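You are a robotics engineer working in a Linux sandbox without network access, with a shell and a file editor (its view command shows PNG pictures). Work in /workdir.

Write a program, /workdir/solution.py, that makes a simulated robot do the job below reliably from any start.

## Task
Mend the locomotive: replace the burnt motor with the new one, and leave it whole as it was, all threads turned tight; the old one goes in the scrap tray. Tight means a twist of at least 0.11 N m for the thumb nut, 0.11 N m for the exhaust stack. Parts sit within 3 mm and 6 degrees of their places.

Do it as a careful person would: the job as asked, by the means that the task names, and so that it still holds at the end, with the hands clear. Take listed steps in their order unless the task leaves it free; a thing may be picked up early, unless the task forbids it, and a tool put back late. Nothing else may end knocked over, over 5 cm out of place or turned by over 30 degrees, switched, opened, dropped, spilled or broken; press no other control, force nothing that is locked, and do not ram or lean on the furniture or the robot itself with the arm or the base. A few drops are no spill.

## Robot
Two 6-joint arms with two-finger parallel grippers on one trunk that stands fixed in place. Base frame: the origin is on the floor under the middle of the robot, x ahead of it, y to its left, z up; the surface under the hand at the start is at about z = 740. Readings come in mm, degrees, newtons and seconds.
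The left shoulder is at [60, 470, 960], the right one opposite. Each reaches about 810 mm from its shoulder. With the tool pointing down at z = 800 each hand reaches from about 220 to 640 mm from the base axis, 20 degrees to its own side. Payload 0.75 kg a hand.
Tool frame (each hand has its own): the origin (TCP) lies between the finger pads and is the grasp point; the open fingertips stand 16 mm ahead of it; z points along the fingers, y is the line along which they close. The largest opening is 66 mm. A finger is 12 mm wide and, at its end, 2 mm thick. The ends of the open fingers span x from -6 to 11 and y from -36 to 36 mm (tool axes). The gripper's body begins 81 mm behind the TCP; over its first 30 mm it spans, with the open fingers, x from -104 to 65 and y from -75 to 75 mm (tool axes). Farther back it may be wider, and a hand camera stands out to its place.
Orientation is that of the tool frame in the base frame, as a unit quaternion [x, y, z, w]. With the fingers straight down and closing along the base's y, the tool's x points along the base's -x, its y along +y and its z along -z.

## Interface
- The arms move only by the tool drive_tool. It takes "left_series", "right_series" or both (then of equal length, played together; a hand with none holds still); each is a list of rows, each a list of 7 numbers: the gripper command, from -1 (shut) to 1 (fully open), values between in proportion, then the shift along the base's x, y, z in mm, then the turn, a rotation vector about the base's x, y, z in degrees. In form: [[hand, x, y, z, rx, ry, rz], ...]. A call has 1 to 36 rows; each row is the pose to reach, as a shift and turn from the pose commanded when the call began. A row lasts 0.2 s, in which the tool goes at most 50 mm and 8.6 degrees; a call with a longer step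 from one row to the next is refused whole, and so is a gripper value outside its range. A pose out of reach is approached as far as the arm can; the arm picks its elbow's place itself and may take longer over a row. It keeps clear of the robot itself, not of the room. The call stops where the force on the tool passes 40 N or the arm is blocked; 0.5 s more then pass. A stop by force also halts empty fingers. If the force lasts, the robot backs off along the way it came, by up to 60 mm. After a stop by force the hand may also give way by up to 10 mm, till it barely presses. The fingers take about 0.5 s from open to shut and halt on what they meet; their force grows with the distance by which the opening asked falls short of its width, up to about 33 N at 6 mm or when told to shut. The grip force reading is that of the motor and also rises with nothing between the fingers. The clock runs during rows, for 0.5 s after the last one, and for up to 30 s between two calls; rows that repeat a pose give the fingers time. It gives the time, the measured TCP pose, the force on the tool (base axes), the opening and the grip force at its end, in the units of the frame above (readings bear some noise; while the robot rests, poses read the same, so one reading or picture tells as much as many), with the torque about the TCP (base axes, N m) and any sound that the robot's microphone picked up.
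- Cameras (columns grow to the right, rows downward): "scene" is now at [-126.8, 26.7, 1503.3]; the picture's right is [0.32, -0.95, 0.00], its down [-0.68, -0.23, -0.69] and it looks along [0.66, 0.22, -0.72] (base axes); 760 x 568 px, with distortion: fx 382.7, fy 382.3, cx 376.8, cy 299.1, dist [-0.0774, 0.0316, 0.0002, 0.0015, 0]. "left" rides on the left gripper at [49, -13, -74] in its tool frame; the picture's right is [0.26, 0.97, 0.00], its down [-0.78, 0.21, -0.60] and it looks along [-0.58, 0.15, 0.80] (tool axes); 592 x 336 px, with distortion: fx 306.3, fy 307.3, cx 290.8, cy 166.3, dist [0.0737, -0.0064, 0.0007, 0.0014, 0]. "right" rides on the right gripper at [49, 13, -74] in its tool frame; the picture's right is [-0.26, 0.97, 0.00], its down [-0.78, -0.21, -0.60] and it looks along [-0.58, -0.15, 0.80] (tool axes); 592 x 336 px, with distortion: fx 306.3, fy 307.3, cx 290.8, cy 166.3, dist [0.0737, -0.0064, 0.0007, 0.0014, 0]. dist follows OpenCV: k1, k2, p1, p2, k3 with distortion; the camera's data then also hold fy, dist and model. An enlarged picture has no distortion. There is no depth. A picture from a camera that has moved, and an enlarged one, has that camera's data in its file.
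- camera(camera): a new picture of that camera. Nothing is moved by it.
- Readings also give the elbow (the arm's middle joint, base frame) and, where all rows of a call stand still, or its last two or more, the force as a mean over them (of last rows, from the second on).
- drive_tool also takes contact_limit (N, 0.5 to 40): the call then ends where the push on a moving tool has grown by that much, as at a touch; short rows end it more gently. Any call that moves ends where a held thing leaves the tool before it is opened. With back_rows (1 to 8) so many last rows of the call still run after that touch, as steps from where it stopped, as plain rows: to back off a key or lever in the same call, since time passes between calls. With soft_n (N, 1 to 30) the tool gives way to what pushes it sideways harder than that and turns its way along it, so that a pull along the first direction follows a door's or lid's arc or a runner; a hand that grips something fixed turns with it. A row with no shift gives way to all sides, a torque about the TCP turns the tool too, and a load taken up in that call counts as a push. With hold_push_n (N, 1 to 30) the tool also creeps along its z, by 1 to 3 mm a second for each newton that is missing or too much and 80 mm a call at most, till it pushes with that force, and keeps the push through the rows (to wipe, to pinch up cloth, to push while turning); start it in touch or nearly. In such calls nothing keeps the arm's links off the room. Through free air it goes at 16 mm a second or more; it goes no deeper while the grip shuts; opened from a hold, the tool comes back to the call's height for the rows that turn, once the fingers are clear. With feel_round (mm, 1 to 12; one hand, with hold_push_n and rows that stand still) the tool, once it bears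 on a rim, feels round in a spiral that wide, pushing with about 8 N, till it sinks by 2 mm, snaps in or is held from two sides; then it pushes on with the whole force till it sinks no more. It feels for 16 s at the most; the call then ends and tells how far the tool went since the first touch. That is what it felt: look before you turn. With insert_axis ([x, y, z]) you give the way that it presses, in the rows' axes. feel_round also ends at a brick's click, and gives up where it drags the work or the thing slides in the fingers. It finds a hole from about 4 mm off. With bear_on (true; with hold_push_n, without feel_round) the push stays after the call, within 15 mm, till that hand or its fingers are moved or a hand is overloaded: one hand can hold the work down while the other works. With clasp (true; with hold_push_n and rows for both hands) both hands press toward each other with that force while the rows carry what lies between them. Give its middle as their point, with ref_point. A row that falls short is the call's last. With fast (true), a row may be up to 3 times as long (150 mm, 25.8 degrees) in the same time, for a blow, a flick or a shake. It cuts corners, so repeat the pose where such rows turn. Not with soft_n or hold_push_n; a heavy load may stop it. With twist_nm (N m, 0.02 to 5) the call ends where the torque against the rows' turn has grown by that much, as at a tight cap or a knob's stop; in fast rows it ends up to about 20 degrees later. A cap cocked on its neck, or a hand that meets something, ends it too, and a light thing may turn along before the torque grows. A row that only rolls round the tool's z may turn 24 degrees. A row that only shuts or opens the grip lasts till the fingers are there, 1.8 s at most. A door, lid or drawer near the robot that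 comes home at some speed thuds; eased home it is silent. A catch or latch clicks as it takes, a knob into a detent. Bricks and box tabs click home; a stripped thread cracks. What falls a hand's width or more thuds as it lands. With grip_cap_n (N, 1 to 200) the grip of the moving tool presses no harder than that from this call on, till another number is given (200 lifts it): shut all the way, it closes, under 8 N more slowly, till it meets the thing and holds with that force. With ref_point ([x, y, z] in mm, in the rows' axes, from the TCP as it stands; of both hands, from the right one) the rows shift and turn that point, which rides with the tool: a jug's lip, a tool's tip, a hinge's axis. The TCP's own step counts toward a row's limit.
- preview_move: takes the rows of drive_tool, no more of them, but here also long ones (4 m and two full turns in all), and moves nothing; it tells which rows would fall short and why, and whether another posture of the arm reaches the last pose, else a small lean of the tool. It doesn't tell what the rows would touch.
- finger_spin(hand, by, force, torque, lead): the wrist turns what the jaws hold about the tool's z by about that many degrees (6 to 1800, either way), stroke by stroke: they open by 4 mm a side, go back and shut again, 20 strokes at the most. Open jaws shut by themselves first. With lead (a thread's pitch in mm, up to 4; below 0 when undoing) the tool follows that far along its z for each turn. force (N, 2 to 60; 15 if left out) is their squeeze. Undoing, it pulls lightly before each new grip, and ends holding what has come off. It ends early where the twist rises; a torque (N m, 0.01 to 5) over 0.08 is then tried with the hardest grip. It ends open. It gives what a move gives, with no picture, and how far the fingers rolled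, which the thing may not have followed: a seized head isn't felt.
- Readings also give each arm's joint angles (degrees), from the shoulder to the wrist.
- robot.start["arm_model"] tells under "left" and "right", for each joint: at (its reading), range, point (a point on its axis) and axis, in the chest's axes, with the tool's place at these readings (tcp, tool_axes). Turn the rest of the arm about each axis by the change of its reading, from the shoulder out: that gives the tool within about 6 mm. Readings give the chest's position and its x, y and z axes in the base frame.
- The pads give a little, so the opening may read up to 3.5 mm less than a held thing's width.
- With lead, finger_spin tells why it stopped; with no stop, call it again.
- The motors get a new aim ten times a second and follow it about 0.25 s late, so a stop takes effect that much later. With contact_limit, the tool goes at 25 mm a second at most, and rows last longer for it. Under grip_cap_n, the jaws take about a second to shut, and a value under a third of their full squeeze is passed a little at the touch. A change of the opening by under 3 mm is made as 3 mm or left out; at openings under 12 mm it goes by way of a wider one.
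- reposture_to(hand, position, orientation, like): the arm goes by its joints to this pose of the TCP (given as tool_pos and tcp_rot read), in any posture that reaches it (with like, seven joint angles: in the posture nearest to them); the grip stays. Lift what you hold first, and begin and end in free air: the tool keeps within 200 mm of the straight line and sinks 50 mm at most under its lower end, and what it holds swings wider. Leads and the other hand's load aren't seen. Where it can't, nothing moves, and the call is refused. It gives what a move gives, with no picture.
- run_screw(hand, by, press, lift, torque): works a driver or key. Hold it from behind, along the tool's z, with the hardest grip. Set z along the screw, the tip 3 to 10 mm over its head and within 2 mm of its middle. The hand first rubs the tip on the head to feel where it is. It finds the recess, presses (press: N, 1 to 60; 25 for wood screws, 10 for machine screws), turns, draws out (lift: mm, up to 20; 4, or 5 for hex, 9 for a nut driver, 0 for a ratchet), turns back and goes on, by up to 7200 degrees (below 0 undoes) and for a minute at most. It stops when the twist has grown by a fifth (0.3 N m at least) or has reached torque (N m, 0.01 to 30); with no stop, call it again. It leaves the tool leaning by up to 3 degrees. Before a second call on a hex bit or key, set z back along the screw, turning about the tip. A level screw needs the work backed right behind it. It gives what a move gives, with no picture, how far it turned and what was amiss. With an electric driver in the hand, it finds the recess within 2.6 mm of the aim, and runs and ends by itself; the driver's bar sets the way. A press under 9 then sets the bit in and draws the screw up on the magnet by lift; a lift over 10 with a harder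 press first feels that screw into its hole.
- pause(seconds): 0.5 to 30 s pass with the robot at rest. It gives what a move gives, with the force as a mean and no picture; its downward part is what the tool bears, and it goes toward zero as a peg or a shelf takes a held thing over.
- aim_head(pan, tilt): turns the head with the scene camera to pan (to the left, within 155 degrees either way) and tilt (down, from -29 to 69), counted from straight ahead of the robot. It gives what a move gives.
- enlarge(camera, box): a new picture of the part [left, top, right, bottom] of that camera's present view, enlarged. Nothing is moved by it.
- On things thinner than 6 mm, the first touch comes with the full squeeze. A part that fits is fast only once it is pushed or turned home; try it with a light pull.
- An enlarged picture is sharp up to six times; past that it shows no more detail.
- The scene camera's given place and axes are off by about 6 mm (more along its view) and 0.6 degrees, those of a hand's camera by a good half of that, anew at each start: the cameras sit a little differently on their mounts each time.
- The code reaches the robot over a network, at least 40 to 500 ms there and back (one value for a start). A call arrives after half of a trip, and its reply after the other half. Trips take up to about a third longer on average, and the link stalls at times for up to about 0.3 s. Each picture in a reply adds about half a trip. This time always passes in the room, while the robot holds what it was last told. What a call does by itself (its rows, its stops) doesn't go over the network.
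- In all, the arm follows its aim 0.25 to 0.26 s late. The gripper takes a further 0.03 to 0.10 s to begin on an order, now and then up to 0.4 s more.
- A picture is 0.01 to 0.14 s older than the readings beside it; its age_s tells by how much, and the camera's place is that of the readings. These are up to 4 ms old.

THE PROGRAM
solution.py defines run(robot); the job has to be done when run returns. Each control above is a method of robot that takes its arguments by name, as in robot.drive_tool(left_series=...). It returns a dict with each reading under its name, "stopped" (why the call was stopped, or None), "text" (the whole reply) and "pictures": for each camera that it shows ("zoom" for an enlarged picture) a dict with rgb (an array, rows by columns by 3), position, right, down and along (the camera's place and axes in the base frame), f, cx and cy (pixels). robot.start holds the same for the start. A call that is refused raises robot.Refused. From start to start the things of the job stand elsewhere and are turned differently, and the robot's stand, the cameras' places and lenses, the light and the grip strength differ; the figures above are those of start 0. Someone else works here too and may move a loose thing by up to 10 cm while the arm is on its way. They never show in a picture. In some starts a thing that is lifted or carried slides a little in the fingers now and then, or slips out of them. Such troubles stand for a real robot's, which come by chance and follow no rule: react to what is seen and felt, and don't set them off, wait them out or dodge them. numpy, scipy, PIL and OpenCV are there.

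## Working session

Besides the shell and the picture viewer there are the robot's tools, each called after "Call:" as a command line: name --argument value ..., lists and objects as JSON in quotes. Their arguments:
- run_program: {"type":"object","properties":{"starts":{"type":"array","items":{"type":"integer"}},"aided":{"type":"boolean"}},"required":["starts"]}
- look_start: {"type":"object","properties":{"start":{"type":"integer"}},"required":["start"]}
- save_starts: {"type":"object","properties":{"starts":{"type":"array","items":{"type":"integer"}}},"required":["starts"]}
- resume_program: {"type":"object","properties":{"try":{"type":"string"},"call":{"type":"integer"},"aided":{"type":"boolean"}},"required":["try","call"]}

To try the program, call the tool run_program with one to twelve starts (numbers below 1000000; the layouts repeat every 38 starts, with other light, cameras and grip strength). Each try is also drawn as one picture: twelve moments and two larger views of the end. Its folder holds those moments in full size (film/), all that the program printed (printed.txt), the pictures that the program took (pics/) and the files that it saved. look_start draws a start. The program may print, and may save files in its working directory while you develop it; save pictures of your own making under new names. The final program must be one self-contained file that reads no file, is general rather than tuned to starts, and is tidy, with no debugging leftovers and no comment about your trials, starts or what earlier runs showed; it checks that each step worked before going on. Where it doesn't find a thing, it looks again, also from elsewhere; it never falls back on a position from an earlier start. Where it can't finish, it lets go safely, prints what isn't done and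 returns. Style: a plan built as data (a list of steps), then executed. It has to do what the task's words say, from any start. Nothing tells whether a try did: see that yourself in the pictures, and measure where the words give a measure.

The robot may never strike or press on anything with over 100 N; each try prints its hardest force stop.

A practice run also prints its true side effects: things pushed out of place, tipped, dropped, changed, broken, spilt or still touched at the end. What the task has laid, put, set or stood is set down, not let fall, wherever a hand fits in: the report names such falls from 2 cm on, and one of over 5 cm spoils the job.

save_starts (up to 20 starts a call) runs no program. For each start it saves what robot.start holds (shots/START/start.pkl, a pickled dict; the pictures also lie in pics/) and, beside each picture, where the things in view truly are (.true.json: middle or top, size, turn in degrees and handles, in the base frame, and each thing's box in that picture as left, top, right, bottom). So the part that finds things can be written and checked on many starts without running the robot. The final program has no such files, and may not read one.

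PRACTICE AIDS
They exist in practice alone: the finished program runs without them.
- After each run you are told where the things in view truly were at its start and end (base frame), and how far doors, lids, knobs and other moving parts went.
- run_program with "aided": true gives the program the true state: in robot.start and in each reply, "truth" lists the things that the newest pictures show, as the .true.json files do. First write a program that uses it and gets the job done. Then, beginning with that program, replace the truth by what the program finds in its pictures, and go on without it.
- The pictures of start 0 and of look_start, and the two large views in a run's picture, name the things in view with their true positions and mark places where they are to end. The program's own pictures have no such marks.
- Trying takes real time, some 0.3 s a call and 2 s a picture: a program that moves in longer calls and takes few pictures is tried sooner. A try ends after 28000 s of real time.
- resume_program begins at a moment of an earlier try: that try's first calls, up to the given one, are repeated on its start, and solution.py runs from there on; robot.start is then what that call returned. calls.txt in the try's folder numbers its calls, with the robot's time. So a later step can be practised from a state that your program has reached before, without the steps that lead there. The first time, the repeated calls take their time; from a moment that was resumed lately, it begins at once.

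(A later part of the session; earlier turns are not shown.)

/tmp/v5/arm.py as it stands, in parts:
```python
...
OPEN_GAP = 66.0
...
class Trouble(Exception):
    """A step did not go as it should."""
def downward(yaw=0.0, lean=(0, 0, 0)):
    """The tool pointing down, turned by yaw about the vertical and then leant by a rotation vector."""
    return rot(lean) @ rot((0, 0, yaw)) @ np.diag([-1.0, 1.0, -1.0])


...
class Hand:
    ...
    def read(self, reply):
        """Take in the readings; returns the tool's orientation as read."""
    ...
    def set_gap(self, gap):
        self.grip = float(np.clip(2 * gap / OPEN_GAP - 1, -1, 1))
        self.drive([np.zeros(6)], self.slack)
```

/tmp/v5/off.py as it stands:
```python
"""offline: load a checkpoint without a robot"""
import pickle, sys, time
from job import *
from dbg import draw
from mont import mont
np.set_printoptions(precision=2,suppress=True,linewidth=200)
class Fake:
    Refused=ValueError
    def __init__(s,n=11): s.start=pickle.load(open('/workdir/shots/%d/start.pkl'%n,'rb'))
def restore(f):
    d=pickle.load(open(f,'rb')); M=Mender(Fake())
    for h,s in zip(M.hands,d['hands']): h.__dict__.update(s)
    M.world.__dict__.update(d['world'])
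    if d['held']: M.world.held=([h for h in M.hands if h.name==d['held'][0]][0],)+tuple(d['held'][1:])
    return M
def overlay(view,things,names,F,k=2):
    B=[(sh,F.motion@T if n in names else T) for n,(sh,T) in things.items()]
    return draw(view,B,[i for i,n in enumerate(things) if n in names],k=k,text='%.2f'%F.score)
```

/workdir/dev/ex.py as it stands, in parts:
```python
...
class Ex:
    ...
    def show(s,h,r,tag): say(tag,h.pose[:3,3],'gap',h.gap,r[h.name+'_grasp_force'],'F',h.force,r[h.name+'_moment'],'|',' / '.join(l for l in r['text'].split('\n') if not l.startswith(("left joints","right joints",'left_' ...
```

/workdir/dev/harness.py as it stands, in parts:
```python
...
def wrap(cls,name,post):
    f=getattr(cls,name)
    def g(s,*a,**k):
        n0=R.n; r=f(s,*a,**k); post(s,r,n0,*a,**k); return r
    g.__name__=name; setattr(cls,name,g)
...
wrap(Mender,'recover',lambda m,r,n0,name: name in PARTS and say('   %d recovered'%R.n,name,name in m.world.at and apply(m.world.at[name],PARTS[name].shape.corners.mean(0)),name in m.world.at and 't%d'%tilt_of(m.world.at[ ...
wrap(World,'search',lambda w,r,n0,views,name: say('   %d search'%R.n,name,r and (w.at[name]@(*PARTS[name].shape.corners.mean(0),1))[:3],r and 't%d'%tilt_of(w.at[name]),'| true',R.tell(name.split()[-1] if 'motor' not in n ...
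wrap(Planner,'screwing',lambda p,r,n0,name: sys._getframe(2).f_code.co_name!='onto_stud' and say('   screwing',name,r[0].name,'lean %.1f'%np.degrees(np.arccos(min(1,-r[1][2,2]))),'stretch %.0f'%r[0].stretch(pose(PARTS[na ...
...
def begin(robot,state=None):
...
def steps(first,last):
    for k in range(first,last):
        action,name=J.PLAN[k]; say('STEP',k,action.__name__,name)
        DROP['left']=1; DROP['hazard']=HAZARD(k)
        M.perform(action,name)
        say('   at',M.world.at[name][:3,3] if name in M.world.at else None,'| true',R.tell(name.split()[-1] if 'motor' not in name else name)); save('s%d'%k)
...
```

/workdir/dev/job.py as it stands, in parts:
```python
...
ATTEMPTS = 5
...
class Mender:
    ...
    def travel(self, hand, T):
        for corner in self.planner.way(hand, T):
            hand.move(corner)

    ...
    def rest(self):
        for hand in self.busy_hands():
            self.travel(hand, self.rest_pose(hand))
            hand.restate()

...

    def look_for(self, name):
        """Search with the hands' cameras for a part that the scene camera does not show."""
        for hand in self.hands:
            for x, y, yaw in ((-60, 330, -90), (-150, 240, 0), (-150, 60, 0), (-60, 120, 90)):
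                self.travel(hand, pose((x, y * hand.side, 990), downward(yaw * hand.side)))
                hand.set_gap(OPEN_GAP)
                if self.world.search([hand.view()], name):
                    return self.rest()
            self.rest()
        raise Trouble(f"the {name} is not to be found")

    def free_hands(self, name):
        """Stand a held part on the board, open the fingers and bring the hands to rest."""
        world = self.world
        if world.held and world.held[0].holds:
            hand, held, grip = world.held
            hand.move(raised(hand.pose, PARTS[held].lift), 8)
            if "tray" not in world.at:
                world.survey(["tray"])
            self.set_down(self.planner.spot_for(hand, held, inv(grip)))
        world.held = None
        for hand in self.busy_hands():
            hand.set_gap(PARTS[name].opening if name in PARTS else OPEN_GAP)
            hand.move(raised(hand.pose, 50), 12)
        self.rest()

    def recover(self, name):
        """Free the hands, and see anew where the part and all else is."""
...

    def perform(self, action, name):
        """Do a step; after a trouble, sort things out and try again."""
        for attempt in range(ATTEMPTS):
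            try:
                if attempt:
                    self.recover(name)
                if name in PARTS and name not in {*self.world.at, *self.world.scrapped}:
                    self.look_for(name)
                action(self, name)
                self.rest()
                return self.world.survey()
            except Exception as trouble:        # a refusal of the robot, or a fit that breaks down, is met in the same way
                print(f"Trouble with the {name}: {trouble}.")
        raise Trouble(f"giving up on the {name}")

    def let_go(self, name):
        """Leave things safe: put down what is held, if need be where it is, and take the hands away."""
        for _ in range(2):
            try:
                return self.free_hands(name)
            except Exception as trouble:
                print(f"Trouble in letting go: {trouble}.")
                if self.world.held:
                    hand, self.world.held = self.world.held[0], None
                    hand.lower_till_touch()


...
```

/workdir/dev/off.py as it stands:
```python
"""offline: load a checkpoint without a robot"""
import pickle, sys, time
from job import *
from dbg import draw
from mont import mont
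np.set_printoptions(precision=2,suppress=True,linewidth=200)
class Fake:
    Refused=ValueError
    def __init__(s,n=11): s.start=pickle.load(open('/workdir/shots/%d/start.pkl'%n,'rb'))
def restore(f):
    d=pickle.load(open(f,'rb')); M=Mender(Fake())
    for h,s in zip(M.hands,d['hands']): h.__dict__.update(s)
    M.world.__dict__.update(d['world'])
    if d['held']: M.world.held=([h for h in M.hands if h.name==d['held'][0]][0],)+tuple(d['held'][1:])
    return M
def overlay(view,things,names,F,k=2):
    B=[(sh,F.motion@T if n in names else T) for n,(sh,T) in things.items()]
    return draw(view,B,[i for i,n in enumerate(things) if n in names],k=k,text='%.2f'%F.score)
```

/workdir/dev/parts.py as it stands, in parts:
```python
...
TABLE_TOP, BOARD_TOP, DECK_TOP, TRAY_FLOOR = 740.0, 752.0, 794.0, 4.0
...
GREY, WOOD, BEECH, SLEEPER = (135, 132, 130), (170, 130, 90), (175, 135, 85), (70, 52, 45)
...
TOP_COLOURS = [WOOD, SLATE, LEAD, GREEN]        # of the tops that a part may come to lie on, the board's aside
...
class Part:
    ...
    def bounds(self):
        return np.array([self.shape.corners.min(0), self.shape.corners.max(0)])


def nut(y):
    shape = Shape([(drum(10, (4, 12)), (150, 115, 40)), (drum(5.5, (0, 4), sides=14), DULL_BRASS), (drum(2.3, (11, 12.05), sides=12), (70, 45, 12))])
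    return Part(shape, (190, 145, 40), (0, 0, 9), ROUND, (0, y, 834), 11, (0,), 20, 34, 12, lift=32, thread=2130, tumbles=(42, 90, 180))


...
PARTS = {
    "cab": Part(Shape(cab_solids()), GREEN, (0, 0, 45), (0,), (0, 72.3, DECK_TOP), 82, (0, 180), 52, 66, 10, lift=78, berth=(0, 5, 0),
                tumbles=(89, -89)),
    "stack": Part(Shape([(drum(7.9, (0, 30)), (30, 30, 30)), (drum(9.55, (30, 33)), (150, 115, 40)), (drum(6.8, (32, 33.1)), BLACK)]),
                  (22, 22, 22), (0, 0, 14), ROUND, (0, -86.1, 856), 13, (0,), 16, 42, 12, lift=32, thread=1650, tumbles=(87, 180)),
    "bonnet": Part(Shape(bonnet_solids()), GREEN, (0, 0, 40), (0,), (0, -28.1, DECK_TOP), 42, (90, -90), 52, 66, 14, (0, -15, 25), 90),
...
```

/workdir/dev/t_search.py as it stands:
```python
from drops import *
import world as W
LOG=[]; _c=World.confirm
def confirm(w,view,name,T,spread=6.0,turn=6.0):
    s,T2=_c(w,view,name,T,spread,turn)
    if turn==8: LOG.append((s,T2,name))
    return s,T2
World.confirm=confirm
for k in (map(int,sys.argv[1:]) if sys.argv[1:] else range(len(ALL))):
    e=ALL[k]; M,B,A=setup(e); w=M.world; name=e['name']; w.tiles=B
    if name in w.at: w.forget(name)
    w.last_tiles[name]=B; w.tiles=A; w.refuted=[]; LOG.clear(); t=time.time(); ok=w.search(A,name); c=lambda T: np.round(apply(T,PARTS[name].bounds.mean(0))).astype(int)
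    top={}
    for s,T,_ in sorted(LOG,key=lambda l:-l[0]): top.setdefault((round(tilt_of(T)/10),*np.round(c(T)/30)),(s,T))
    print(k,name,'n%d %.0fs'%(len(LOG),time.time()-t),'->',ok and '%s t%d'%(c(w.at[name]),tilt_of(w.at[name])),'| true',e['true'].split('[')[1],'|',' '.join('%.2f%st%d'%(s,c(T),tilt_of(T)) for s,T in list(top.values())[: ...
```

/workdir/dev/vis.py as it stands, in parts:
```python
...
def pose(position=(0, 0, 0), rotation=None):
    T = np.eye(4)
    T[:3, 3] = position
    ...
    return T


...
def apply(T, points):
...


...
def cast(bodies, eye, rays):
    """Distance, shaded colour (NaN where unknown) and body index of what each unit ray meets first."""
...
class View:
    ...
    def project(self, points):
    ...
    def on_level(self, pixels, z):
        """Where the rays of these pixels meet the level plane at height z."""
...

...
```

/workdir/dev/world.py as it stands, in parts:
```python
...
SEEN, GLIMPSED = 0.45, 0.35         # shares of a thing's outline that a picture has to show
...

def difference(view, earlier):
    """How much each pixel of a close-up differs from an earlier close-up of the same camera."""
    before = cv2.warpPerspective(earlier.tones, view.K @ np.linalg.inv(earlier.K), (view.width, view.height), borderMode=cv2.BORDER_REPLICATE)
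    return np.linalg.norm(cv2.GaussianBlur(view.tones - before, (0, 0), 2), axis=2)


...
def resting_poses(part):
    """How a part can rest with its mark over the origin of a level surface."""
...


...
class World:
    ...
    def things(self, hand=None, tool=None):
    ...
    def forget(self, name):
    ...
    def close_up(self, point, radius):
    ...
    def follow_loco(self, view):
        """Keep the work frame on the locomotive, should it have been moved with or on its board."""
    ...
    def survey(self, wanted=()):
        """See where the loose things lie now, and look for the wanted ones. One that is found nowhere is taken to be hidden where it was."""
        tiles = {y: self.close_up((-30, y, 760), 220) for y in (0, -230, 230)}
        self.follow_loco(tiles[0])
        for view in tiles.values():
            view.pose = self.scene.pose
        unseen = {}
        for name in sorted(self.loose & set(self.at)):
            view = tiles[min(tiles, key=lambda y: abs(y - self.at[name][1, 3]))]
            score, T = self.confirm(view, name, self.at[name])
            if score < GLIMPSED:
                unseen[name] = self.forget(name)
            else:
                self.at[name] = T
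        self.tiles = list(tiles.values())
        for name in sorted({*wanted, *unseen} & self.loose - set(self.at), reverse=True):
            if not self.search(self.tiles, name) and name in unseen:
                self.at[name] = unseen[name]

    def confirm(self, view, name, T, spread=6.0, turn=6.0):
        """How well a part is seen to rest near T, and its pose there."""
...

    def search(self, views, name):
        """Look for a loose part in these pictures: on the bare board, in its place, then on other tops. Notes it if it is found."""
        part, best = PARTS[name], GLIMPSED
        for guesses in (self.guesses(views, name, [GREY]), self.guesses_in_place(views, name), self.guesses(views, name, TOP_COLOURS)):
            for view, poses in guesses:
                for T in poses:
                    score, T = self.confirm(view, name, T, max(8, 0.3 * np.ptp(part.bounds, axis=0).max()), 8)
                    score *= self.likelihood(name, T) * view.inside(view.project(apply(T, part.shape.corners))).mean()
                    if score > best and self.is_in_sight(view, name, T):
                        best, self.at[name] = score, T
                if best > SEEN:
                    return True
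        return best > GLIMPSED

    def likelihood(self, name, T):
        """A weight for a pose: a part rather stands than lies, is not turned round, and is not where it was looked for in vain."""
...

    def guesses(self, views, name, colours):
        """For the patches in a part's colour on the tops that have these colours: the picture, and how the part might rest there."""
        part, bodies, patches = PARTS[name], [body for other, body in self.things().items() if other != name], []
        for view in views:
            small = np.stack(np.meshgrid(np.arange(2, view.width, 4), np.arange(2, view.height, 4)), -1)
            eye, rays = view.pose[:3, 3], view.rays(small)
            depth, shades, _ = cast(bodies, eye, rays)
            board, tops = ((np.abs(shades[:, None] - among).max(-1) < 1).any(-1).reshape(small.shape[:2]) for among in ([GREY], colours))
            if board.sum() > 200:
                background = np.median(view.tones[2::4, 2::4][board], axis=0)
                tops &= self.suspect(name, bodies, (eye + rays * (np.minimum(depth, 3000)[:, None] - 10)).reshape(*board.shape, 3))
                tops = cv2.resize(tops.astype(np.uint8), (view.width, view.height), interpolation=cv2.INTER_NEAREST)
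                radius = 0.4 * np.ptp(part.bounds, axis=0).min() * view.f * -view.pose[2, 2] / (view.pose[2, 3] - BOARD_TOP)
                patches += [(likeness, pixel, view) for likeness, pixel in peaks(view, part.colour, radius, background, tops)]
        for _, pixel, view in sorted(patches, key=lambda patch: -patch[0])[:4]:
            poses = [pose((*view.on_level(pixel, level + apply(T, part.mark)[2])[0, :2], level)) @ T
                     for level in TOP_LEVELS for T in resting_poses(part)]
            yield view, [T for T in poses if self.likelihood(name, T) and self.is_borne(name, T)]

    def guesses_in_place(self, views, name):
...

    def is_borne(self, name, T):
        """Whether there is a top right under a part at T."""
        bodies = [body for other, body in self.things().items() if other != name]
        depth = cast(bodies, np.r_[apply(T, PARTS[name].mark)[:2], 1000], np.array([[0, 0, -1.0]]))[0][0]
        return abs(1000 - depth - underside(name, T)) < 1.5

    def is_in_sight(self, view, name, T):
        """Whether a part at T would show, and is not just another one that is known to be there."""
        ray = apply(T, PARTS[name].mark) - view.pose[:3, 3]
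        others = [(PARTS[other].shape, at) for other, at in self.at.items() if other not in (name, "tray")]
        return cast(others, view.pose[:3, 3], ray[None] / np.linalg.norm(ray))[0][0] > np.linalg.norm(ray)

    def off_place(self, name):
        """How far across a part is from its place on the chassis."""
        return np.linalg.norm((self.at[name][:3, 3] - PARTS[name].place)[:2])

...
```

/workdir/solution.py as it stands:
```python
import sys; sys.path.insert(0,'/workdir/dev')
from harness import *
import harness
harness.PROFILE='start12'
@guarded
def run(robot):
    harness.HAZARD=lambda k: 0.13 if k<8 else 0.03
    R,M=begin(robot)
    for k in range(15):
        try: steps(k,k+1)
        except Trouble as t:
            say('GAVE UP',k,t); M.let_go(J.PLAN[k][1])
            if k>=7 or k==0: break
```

View /tmp/m.png

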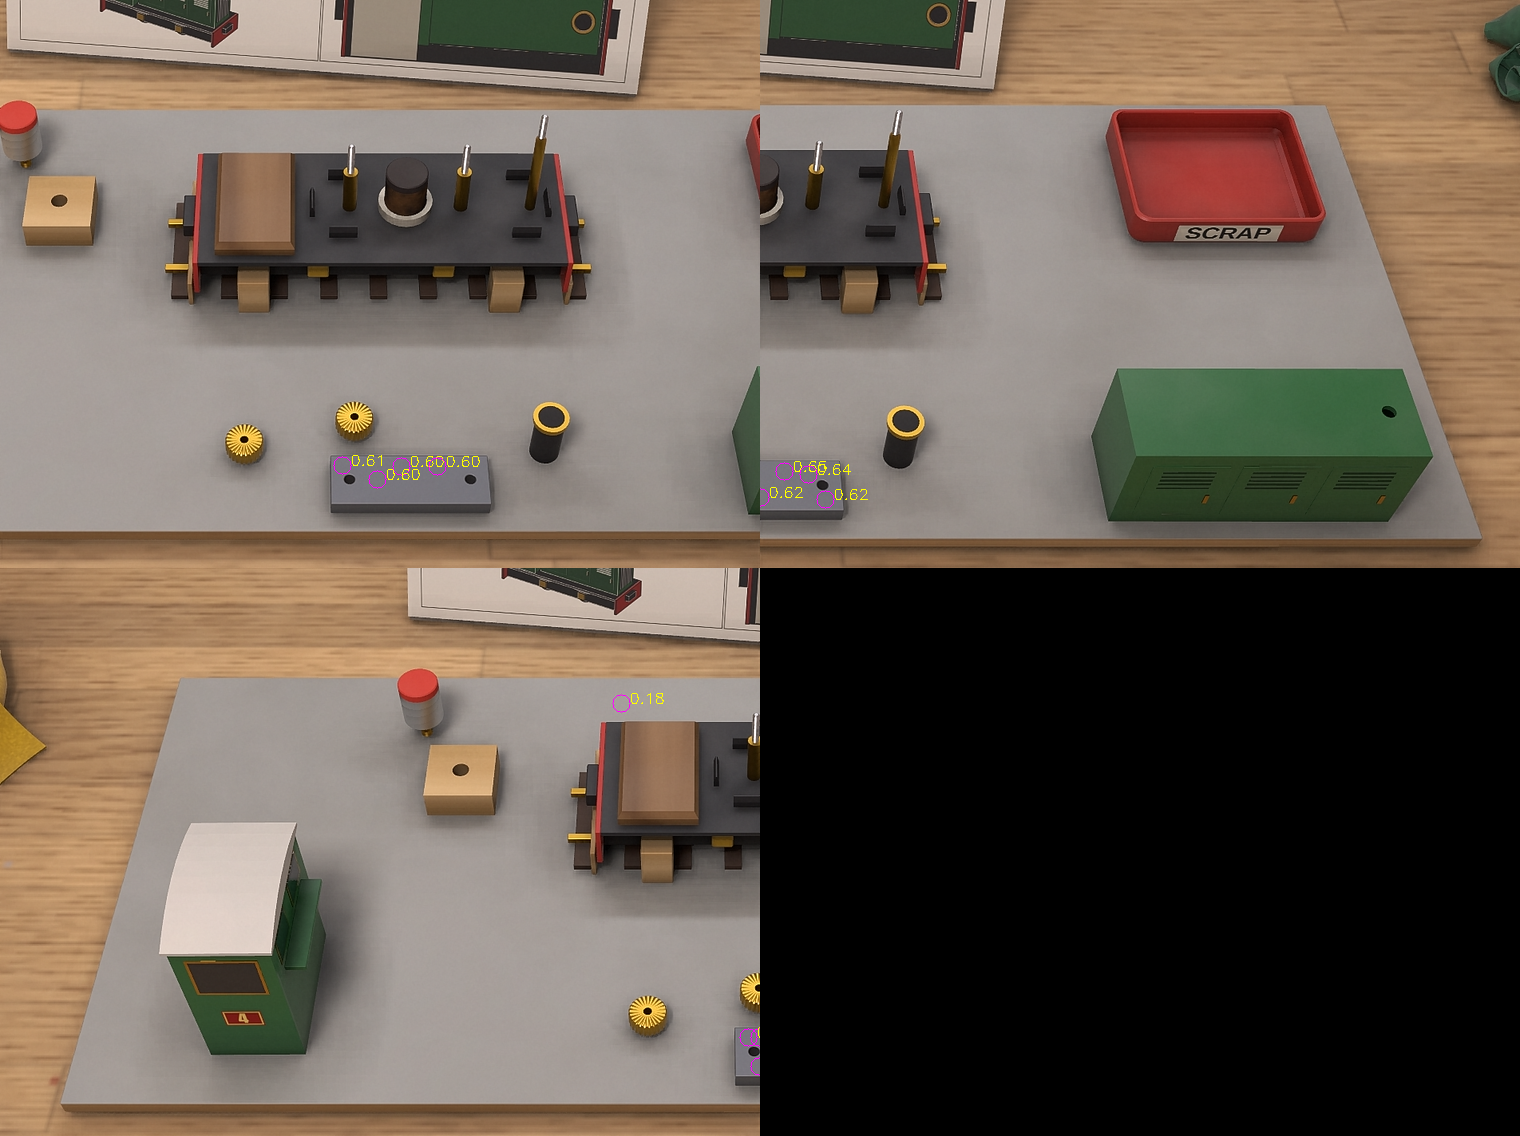

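```bash
cd /workdir/dev && export OMP_NUM_THREADS=1 && python - <<'E'
s=open('world.py').read()
s=s.replace('''def difference(view, earlier):''','''def best_view(views, point):
    """The picture that shows the point farthest from its border."""
    return min(views, key=lambda view: np.abs(view.project(point) / (view.width, view.height) - 0.5).max())


def difference(view, earlier):''')
old=s[s.index("        for _, pixel, view in sorted(patches"):s.index("    def is_borne(self")]
new='''        tried = []
        for _, pixel, view in sorted(patches, key=lambda patch: -patch[0]):
            spot = view.on_level(pixel, BOARD_TOP)[0]
            if len(tried) < 4 and all(np.linalg.norm(spot - other) > part.spread for other in tried):
                tried.append(spot)
                poses = [pose((*view.on_level(pixel, level + apply(T, part.mark)[2])[0, :2], level)) @ T
                         for level in TOP_LEVELS for T in resting_poses(part)]
                yield best_view(views, spot), [T for T in poses if self.likelihood(name, T) and self.is_borne(name, T)]

'''
s=s.replace(old,new)
s=s.replace('''        part, best = PARTS[name], GLIMPSED
        for guesses in (self.guesses(views, name, [GREY]), self.guesses_in_place(views, name), self.guesses(views, name, TOP_COLOURS)):
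''','''        part, best = PARTS[name], GLIMPSED
        in_place = [(best_view(views, part.place), [pose(part.place)])] if part.place else []
        for guesses in (self.guesses(views, name, [GREY]), in_place, self.guesses(views, name, TOP_COLOURS)):
''')
s=s.replace("max(8, 0.3 * np.ptp(part.bounds, axis=0).max()), 8)","part.spread, 8)")
old=s[s.index("        tiles = {y: self.close_up"):s.index("        for name in sorted({*wanted")]
new='''        tiles = [self.close_up((-30, y, 760), 220) for y in (0, -230, 230)]
        self.follow_loco(tiles[0])
        for view in tiles:
            view.pose = self.scene.pose
        unseen = {}
        for name in sorted(self.loose & set(self.at)):
            score, T = self.confirm(best_view(tiles, self.at[name][:3, 3]), name, self.at[name])
            if score < GLIMPSED:
                unseen[name] = self.forget(name)
            else:
                self.at[name] = T
        self.tiles = tiles
'''
s=s.replace(old,new)
open('world.py','w').write(s)
s=open('parts.py').read()
s=s.replace('''        return np.array([self.shape.corners.min(0), self.shape.corners.max(0)])
''','''        return np.array([self.shape.corners.min(0), self.shape.corners.max(0)])

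    @property
    def spread(self):
        """How far from its mark its colour may show best."""
        return max(8.0, 0.3 * np.ptp(self.bounds, axis=0).max())
''')
open('parts.py','w').write(s)
E
grep -n "guesses_in_place" *.py | grep -v _v; (timeout 570 python t_moved.py ../runs/050_start{1,3,5,13} > /tmp/a.txt 2>&1;  timeout 300 python t_search.py 41 35 52 3 23 >> /tmp/a.txt 2>&1 ) & (timeout 570 python t_plan.py 0 1 2 3 4 5 6 8 9 11 16 19 > /tmp/b.txt 2>&1); wait; cat /tmp/a.txt; cut -c1-220 /tmp/b.txt | tail -60
```

```text
_start1 ballast 2s ok s0.57 [ 83.44 250.87]
_start1 bonnet 5s ok s0.64 [-134.56   46.62]
_start1 cab 14s ok s0.63 [-136.38  254.67]
_start1 front nut 3s ok s0.62 [-94.57 -72.77]
_start1 new motor 2s ok s0.64 [ 10.07 282.65]
_start1 rear nut 3s ok s0.74 [ 84.59 180.78]
_start1 stack 2s ok s0.80 [-138.36  -92.85]
_start1 tray 3s ok s0.61 [  48.38 -290.07]
_start3 ballast 3s ok s0.58 [-164.05  -11.42]
_start3 bonnet 4s ok s0.80 [-153.55 -262.22]
_start3 cab 15s ok s0.64 [-120.73  283.01]
_start3 front nut 3s ok s0.65 [-140.3    76.87]
_start3 new motor 3s ok s0.65 [ 71.32 217.57]
_start3 rear nut 3s ok s0.68 [-125.57   17.22]
_start3 stack 2s ok s0.83 [-139.82  -85.95]
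_start3 tray 3s ok s0.70 [  49.98 -289.98]
_start5 ballast 2s ok s0.61 [ -38.42 -223.13]
_start5 bonnet 4s ok s0.60 [-106.79  -28.66]
_start5 cab 14s ok s0.59 [ 67.06 265.96]
_start5 front nut 3s ok s0.75 [ -79.79 -343.84]
_start5 new motor 3s ok s0.61 [-29.82 260.09]
_start5 rear nut 3s ok s0.67 [ -82.85 -283.72]
_start5 stack 2s ok s0.80 [ -94.66 -209.43]
_start5 tray 3s ok s0.66 [  50.45 -290.27]
start13 ballast 3s ok s0.58 [-149.84  205.85]
start13 bonnet 5s ok s0.64 [-149.69   42.18]
start13 cab 12s ok s0.63 [ 53.34 339.77]
start13 front nut 3s ok s0.73 [-91.58 355.7 ]
start13 new motor 2s ok s0.63 [-63.5  206.69]
start13 rear nut 3s ok s0.68 [-135.77  297.01]
start13 stack 2s ok s0.73 [-140.37  -91.66]
start13 tray 3s ok s0.54 [  48.98 -289.85]
41 ballast n36 11s -> False | true -94. -96. 757.] y-77 t180 | 0.53[-95 -96 757]t0 0.29[ -89 -117  757]t0 0.29[ 48 -50 799]t0
35 ballast n15 6s -> False | true -85. -37. 757.] y-78 t0 | 0.26[ 22  -9 829]t0 0.21[-21 -37 757]t0 0.16[-26 -66 757]t0
52 ballast n7 3s -> [ -17 -195  757] t0 | true  -17. -195.  757.] y-99 t0 | 0.60[ -17 -195  757]t0 0.21[   6 -225  757]t0 0.09[ -25 -196  757]t0
3 rear nut n1 2s -> False | true -103.    0.  758.] y-61 t0 | 0.09[-15  18 840]t0
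23 new motor n1 3s -> False | true -106.    5.  774.] y115 t180 | 0.08[-14 -39 801]t0
0 [435. 105.] 10s ca l+0(37,27)@-136,236 | st l~3.0@-138,-89 | bo l+0(136,142)@-136,44 | re l~1.0@-138,-164 | fr l~1.0@-94,-134 | ba l+0(134,99)@78,281 | bu VIA bul+26(106,145)@-128,-237 t0 r+0(-6,33) [7s] | ne l+0(-13,-
1 [435.  55.] 5s ca l+0(42,34)@-136,251 | st r~1.0@-138,-89 | bo l+12(133,134)@-136,44 | re l~1.0@83,178 | fr l~4.0@-49,357 | ba l+0(138,109)@78,251 | bu r+26(127,-45) | ne l+0(-10,-11) | ba l+0(109,138) | bo l+12(134,13
2 [435. -95.] 6s ca r+18(-119,-121)@-136,-242 | st r~1.0@-138,-89 | bo r+0(-46,-29)@-136,44 | re r~1.0@-5,-178 | fr r~1.0@-94,-119 | ba r+0(-45,-54)@93,-44 | bu r+0(-16,11) | ne l+42(70,117) | ba r+0(-54,-45) | bo r+0(-2
3 [485. -45.] 5s ca l+26(-119,-98)@-122,281 | st r~1.0@-138,-89 | bo r+12(126,95)@-150,-265 | re r~9.0@-123,14 | fr r~1.0@-123,74 | ba r+12(127,135)@-163,-14 | bu r+6(131,-68) | ne l+42(76,110) | ba r+12(135,127) | bo r+
4 [435. -45.] 36s ca l+18(-119,-108)@-122,281 | st r~1.0@-138,-89 | bo r+0(-43,-58)@-136,-280 | re r~1.0@-123,14 | fr r~1.0@-123,74 | ba r+0(-42,-34)@-106,-44 | bu r+0(-12,17) | ne VIA nel+78(129,151)@-128,201 t90 VIA ne
5 [385. -45.] 5s ca l+0(-126,-130)@-49,191 | st r~1.0@-94,-209 | bo r+0(-39,-35)@-92,-103 | re r~1.0@-79,-283 | fr r~1.0@-79,-343 | ba r+0(-38,-56)@-35,-237 | bu r+0(-8,19) | ne l+18(71,140) | ba r+0(-56,-38) | bo r+0(-3
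6 [435.   5.] 4s ca l+0(45,45)@-136,221 | st r~1.0@-138,-89 | bo r+12(133,103)@-136,-280 | re l~1.0@-123,14 | fr r~1.0@-108,-149 | ba r+12(135,151)@-120,88 | bu r+6(138,-60) | ne l+12(0,136) | ba r+12(151,135) | bo r+12(
8 [385. -95.] 11s ca r+6(-122,-137)@-93,-212 | st r~1.0@-94,-358 | bo r+0(-42,-27)@-92,59 | re r~1.0@38,-178 | fr r~1.0@-49,-343 [3s] | ba r+0(-41,-37)@-106,-88 | bu r+0(-11,12) | ne l+34(-14,129) [3s] | ba r+0(-37,-41) 
9 [385.   5.] 5s ca l+0(50,27)@-93,340 | st r~1.0@-94,-209 | bo r+0(-35,-31)@-92,-103 | re l~1.0@83,268 | fr r~1.0@-79,-283 | ba r+0(-35,-50)@-35,-237 | bu r+0(-5,25) | ne l+6(7,143) | ba r+0(-50,-35) | bo r+0(-31,-35) |
11 [385.  55.] 5s ca l+0(46,39)@-93,221 | st r~1.0@-94,-209 | bo l+0(143,155)@-92,-103 | re l~1.0@-64,357 | fr l~1.0@-94,29 | ba l+0(142,118)@78,192 | bu r+12(142,-47) | ne l+0(-34,-7) | ba l+0(118,142) | bo l+0(155,143)
16 [385.  55.] 5s ca l+0(46,34)@-93,251 | st r~1.0@-94,-209 | bo l+0(143,155)@-92,-103 | re l~1.0@24,357 | fr l~1.0@-94,29 | ba l+0(142,123)@78,148 | bu r+12(142,-47) | ne l+0(-5,-7) | ba l+0(123,142) | bo l+0(155,143) |
19 [385.  55.] 6s ca l+0(46,29)@-93,281 | st r~1.0@-94,-209 | bo l+0(143,155)@-92,-103 | re l~1.0@-94,89 | fr l~1.0@-94,29 | ba l+0(142,118)@78,192 | bu r+12(142,-47) | ne l+0(18,-7) | ba l+0(118,142) | bo l+0(155,143) |
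```

```bash
cd /workdir/dev && export OMP_NUM_THREADS=1 && python - <<'E'
s=open('world.py').read()
old=s[s.index("    def is_in_sight(self"):s.index("    def off_place(self")]
new='''    def is_in_sight(self, view, name, T):
        """Whether a part at T would show, and is not just another one that is known to be there."""
        rays = apply(T, 0.5 * (PARTS[name].shape.corners + PARTS[name].mark)) - view.pose[:3, 3]
        distance = np.linalg.norm(rays, axis=1)
        others = [(PARTS[other].shape, at) for other, at in self.at.items() if other not in (name, "tray")]
        return np.mean(cast(others, view.pose[:3, 3], rays / distance[:, None])[0] > distance) > 0.3

'''
s=s.replace(old,new)
open('world.py','w').write(s)
E
(timeout 570 python t_search.py 41 27 56 45 9 12 13 19 20 25 31 34 38 40 44 46 48 > /tmp/a.txt 2>&1 ) & (timeout 570 python t_search.py 0 1 4 5 7 8 14 15 16 18 22 28 29 33 36 39 42 47 50 53 > /tmp/b.txt 2>&1); wait; cat /tmp/a.txt /tmp/b.txt
```

```text
41 ballast n7 3s -> [-95 -96 757] t0 | true -94. -96. 757.] y-77 t180 | 0.53[-95 -96 757]t0 0.29[ -89 -117  757]t0 0.20[-18 -77 757]t0
27 rear nut n157 15s -> [ 21 -84 804] t90 | true -36. 133. 761.] y-131 t90 | 0.77[ 33 -47 802]t42 0.55[  4 -47 840]t179 0.48[ 21 -84 804]t90
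56 rear nut n75 9s -> [  1  -6 840] t0 | true   0. -47. 840.] y-90 t0 | 0.67[ 34 -13 802]t41 0.63[  1  -6 840]t0 0.63[  1  -6 842]t42
45 rear nut n64 7s -> [ -3 -12 840] t0 | true   0. -47. 840.] y-90 t0 | 0.65[ -3 -12 842]t41 0.60[ -3 -12 840]t0 0.54[  0 -12 840]t179
9 front nut n78 11s -> [-13 -85 804] t89 | true -13. -84. 803.] y72 t90 | 0.56[-13 -85 804]t89 0.43[-13 -84 802]t41 0.40[-10 -84 800]t179
12 rear nut n27 6s -> [  4  88 809] t0 | true   4.  87. 809.] y160 t0 | 0.62[  4  88 809]t0 0.56[  4  87 812]t41 0.43[  7  89 809]t179
13 front nut n1 1s -> [-12 -41 840] t0 | true -11. -41. 840.] y169 t0 | 0.69[-12 -41 840]t0
19 rear nut n26 4s -> [-96  90 758] t0 | true -95.  90. 758.] y68 t0 | 0.67[-96  90 758]t0 0.57[-97  91 760]t42 0.46[-98  88 762]t90
20 front nut n1 2s -> False | true -94. -14. 758.] y-34 t180 | 0.08[-15 -47 840]t0
25 stack n14 3s -> [ -54 -121  761] t86 | true  -54. -120.  761.] y81 t86 | 0.73[ -54 -121  761]t86 0.36[ -40 -120  761]t86 0.23[-32 -99 761]t86
31 stack n14 3s -> [-117  -88  761] t86 | true -116.  -88.  761.] y88 t86 | 0.81[-117  -88  761]t86 0.12[-119  -82  769]t0 0.10[-121  -84  769]t179
34 front nut n27 6s -> [-12 -87 804] t90 | true -12. -87. 804.] y119 t90 | 0.48[-12 -87 804]t90 0.46[-10 -87 802]t42 0.40[ -8 -87 800]t0
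38 stack n14 3s -> [-56 -86 769] t0 | true -56. -86. 768.] y27 t0 | 0.65[-56 -86 769]t0 0.30[-51 -87 761]t86 0.20[-58 -85 769]t179
40 front nut n26 4s -> [ -24 -192  762] t89 | true  -23. -193.  761.] y-148 t90 | 0.60[ -24 -192  762]t89 0.51[ -22 -193  760]t41 0.38[ -22 -196  760]t41
44 stack n14 3s -> [-98 -91 769] t0 | true -98. -90. 768.] y-2 t0 | 0.76[-98 -91 769]t0 0.30[-94 -91 761]t86 0.30[-100  -90  769]t179
46 front nut n26 4s -> [-101  -24  758] t0 | true -101.  -25.  758.] y77 t0 | 0.65[-101  -24  758]t0 0.54[-101  -24  760]t42 0.44[-99 -24 762]t90
48 stack n14 3s -> [ -96 -190  761] t86 | true  -96. -189.  761.] y137 t86 | 0.66[ -96 -190  761]t86 0.14[ -94 -203  761]t87 0.14[-103 -176  769]t179
0 cab n1 2s -> [  0  68 846] t0 | true   0.  68. 846.] y-90 t0 | 0.57[  0  68 846]t0
1 stack n31 5s -> [ -6 -67 865] t86 | true  -6. -67. 865.] y26 t86 | 0.52[ -6 -67 865]t86 0.16[-22 -76 873]t179 0.11[ -5 -78 873]t0
4 front nut n1 1s -> [ -8 -40 840] t0 | true  -8. -41. 842.] y-128 t35 | 0.47[ -8 -40 840]t0
5 burnt motor n14 3s -> [ -82 -120  764] t89 | true  -81. -121.  764.] y-38 t90 | 0.63[ -82 -120  764]t89 0.17[-102 -118  775]t0 0.16[ -77 -138  764]t90
7 stack n1 1s -> [-23 -89 873] t0 | true -23. -88. 872.] y51 t0 | 0.73[-23 -89 873]t0
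8 rear nut n27 6s -> [-34  14 800] t0 | true -34.  14. 800.] y134 t0 | 0.60[-34  14 800]t0 0.52[-34  14 802]t42 0.43[-33  14 804]t89
14 ballast n22 7s -> False | true  71.  55. 767.] y-95 t90 | 0.33[ 26 -34 829]t0 0.30[ 98  57 757]t0 0.14[ 50  48 757]t0
15 burnt motor n15 5s -> [ -7 -62 806] t90 | true  -8. -62. 806.] y-92 t90 | 0.56[ -7 -62 806]t90 0.31[-19 -61 806]t90 0.28[-18 -61 816]t179
16 new motor n14 3s -> [-14 147 764] t90 | true -14. 146. 764.] y-91 t90 | 0.60[-14 147 764]t90 0.24[-17 140 764]t90 0.22[-49 139 775]t0
18 stack n14 3s -> [  33 -169  761] t86 | true   35. -169.  761.] y-48 t86 | 0.79[  33 -169  761]t86 0.16[  32 -159  761]t86 0.12[  11 -172  769]t179
22 burnt motor n57 10s -> [  0 -14 801] t0 | true   1. -14. 801.] y-93 t0 | 0.72[  0 -14 801]t0 0.39[  17 -324  764]t90 0.34[-79 271 764]t89
28 front nut n1 2s -> False | true -48. 166. 862.] y135 t3 | 0.10[-16 -48 840]t0
29 ballast n1 1s -> [  1 -14 829] t0 | true   1. -15. 829.] y-90 t0 | 0.63[  1 -14 829]t0
33 rear nut n183 18s -> [-69  -1 762] t89 | true  -1. -47. 840.] y-90 t0 | 0.49[-69  -1 762]t89 0.36[-70  -6 760]t42 0.33[ 15 -97 804]t90
36 burnt motor n100 16s -> False | true   4.  -5. 810.] y-103 t25 | 0.27[-203  287  752]t90 0.27[-18 -10 801]t0 0.27[-203  271  752]t89
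39 rear nut n26 4s -> [-105 -167  758] t0 | true   0. -46. 840.] y-90 t0 | 0.68[-105 -167  758]t0 0.56[-105 -167  760]t41 0.46[-102 -168  758]t179
42 burnt motor n55 10s -> [  45 -228  764] t90 | true   38. -224.  772.] y-31 t114 | 0.47[  45 -228  764]t90 0.34[  44 -213  764]t89 0.29[  1 -14 816]t179
47 ballast n64 14s -> False | true  -3. -15. 843.] y-85 t16 | 0.27[ 57 -18 799]t0 0.25[ 29 -44 829]t0 0.25[ 57  11 799]t0
50 rear nut n79 6s -> [ -9  -1 844] t90 | true  -1. -46. 840.] y-90 t0 | 0.62[ -9  -1 844]t90 0.39[ -9  -3 842]t41 0.30[ -6  -4 840]t179
53 burnt motor n56 11s -> [ 168 -155  752] t89 | true  167. -155.  752.] y179 t90 | 0.49[ 168 -155  752]t89 0.34[ 167 -170  752]t89 0.32[  1 -14 817]t179
```

```bash
cd /workdir/dev && export OMP_NUM_THREADS=1 && python - <<'E'
s=open('world.py').read()
s=s.replace('''    def search(self, views, name):
''','''    def search(self, views, name, hand=None):
''')
s=s.replace('''        for guesses in (self.guesses(views, name, [GREY]), in_place, self.guesses(views, name, TOP_COLOURS)):
''','''        bodies = list(self.things(hand).values())
        for guesses in (self.guesses(views, name, bodies, [GREY]), in_place, self.guesses(views, name, bodies, TOP_COLOURS)):
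''')
s=s.replace('''    def guesses(self, views, name, colours):''','''    def guesses(self, views, name, bodies, colours):''')
s=s.replace('''        part, bodies, patches = PARTS[name], [body for other, body in self.things().items() if other != name], []
''','''        part, patches = PARTS[name], []
''')
open('world.py','w').write(s)
s=open('job.py').read()
old=s[s.index("    def look_for(self"):s.index("    def free_hands(self")]
new='''    def look_for(self, name):
        """Search with the hands' cameras for a part that the scene camera does not show."""
        for hand in self.hands:
            for x, y, yaw in ((-150, 60, 0), (-60, 120, 90), (-150, 240, 0), (-60, 330, -90)):
                self.travel(hand, pose((x, y * hand.side, 990), downward(yaw * hand.side)))
                hand.set_gap(OPEN_GAP)
                if self.world.search([hand.view()], name, hand):
                    return self.rest()
            self.rest()
        self.world.last_tiles[name] = None
        raise Trouble(f"the {name} is not to be found")

'''
s=s.replace(old,new)
old=s[s.index("    def perform(self"):s.index("    def let_go(self")]
new='''    def perform(self, action, name):
        """Do a step; after a trouble, sort things out and try again."""
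        for attempt in range(ATTEMPTS):
            try:
                if attempt or (name in self.world.loose and name not in self.world.at):
                    self.recover(name)
                action(self, name)
                self.rest()
                return self.world.survey()
            except Exception as trouble:        # a refusal of the robot, or a fit that breaks down, is met in the same way
                print(f"Trouble with the {name}: {trouble}.")
        raise Trouble(f"giving up on the {name}")

'''
s=s.replace(old,new)
open('job.py','w').write(s)
s=open('harness.py').read()
s=s.replace("wrap(World,'search',lambda w,r,n0,views,name:","wrap(World,'search',lambda w,r,n0,views,name,*a:")
open('harness.py','w').write(s)
E
python t_search.py 25 19 && python build.py /tmp/s.py && python -m pyflakes /tmp/s.py; python -c "
import importlib.util as u; s=u.spec_from_file_location('s','/tmp/s.py'); m=u.module_from_spec(s); import sys; sys.modules['s']=m; s.loader.exec_module(m); print(len(m.PLAN))"; wc /tmp/s.py; awk 'length>140' /tmp/s.py | wc -l
```

```text
25 stack n14 3s -> [ -54 -121  761] t86 | true  -54. -120.  761.] y81 t86 | 0.73[ -54 -121  761]t86 0.36[ -40 -120  761]t86 0.23[-32 -99 761]t86
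19 rear nut n26 4s -> [-96  90 758] t0 | true -95.  90. 758.] y68 t0 | 0.67[-96  90 758]t0 0.57[-97  91 760]t42 0.46[-98  88 762]t90
15
 1764 11248 91208 /tmp/s.py
10
python3.13: No module named pyflakes
```

```bash
cd /workdir && cat > dev/sol_harness.py <<'E'
import sys; sys.path.insert(0,'/workdir/dev')
from harness import *
@guarded
def run(robot):
    J.ATTEMPTS=4
    R,M=begin(robot); steps(0,15)
E
cp dev/sol_harness.py solution.py; for m in vis parts arm world job; do cp dev/$m.py dev/${m}_v6.py; done
```

```text
(no output)
```

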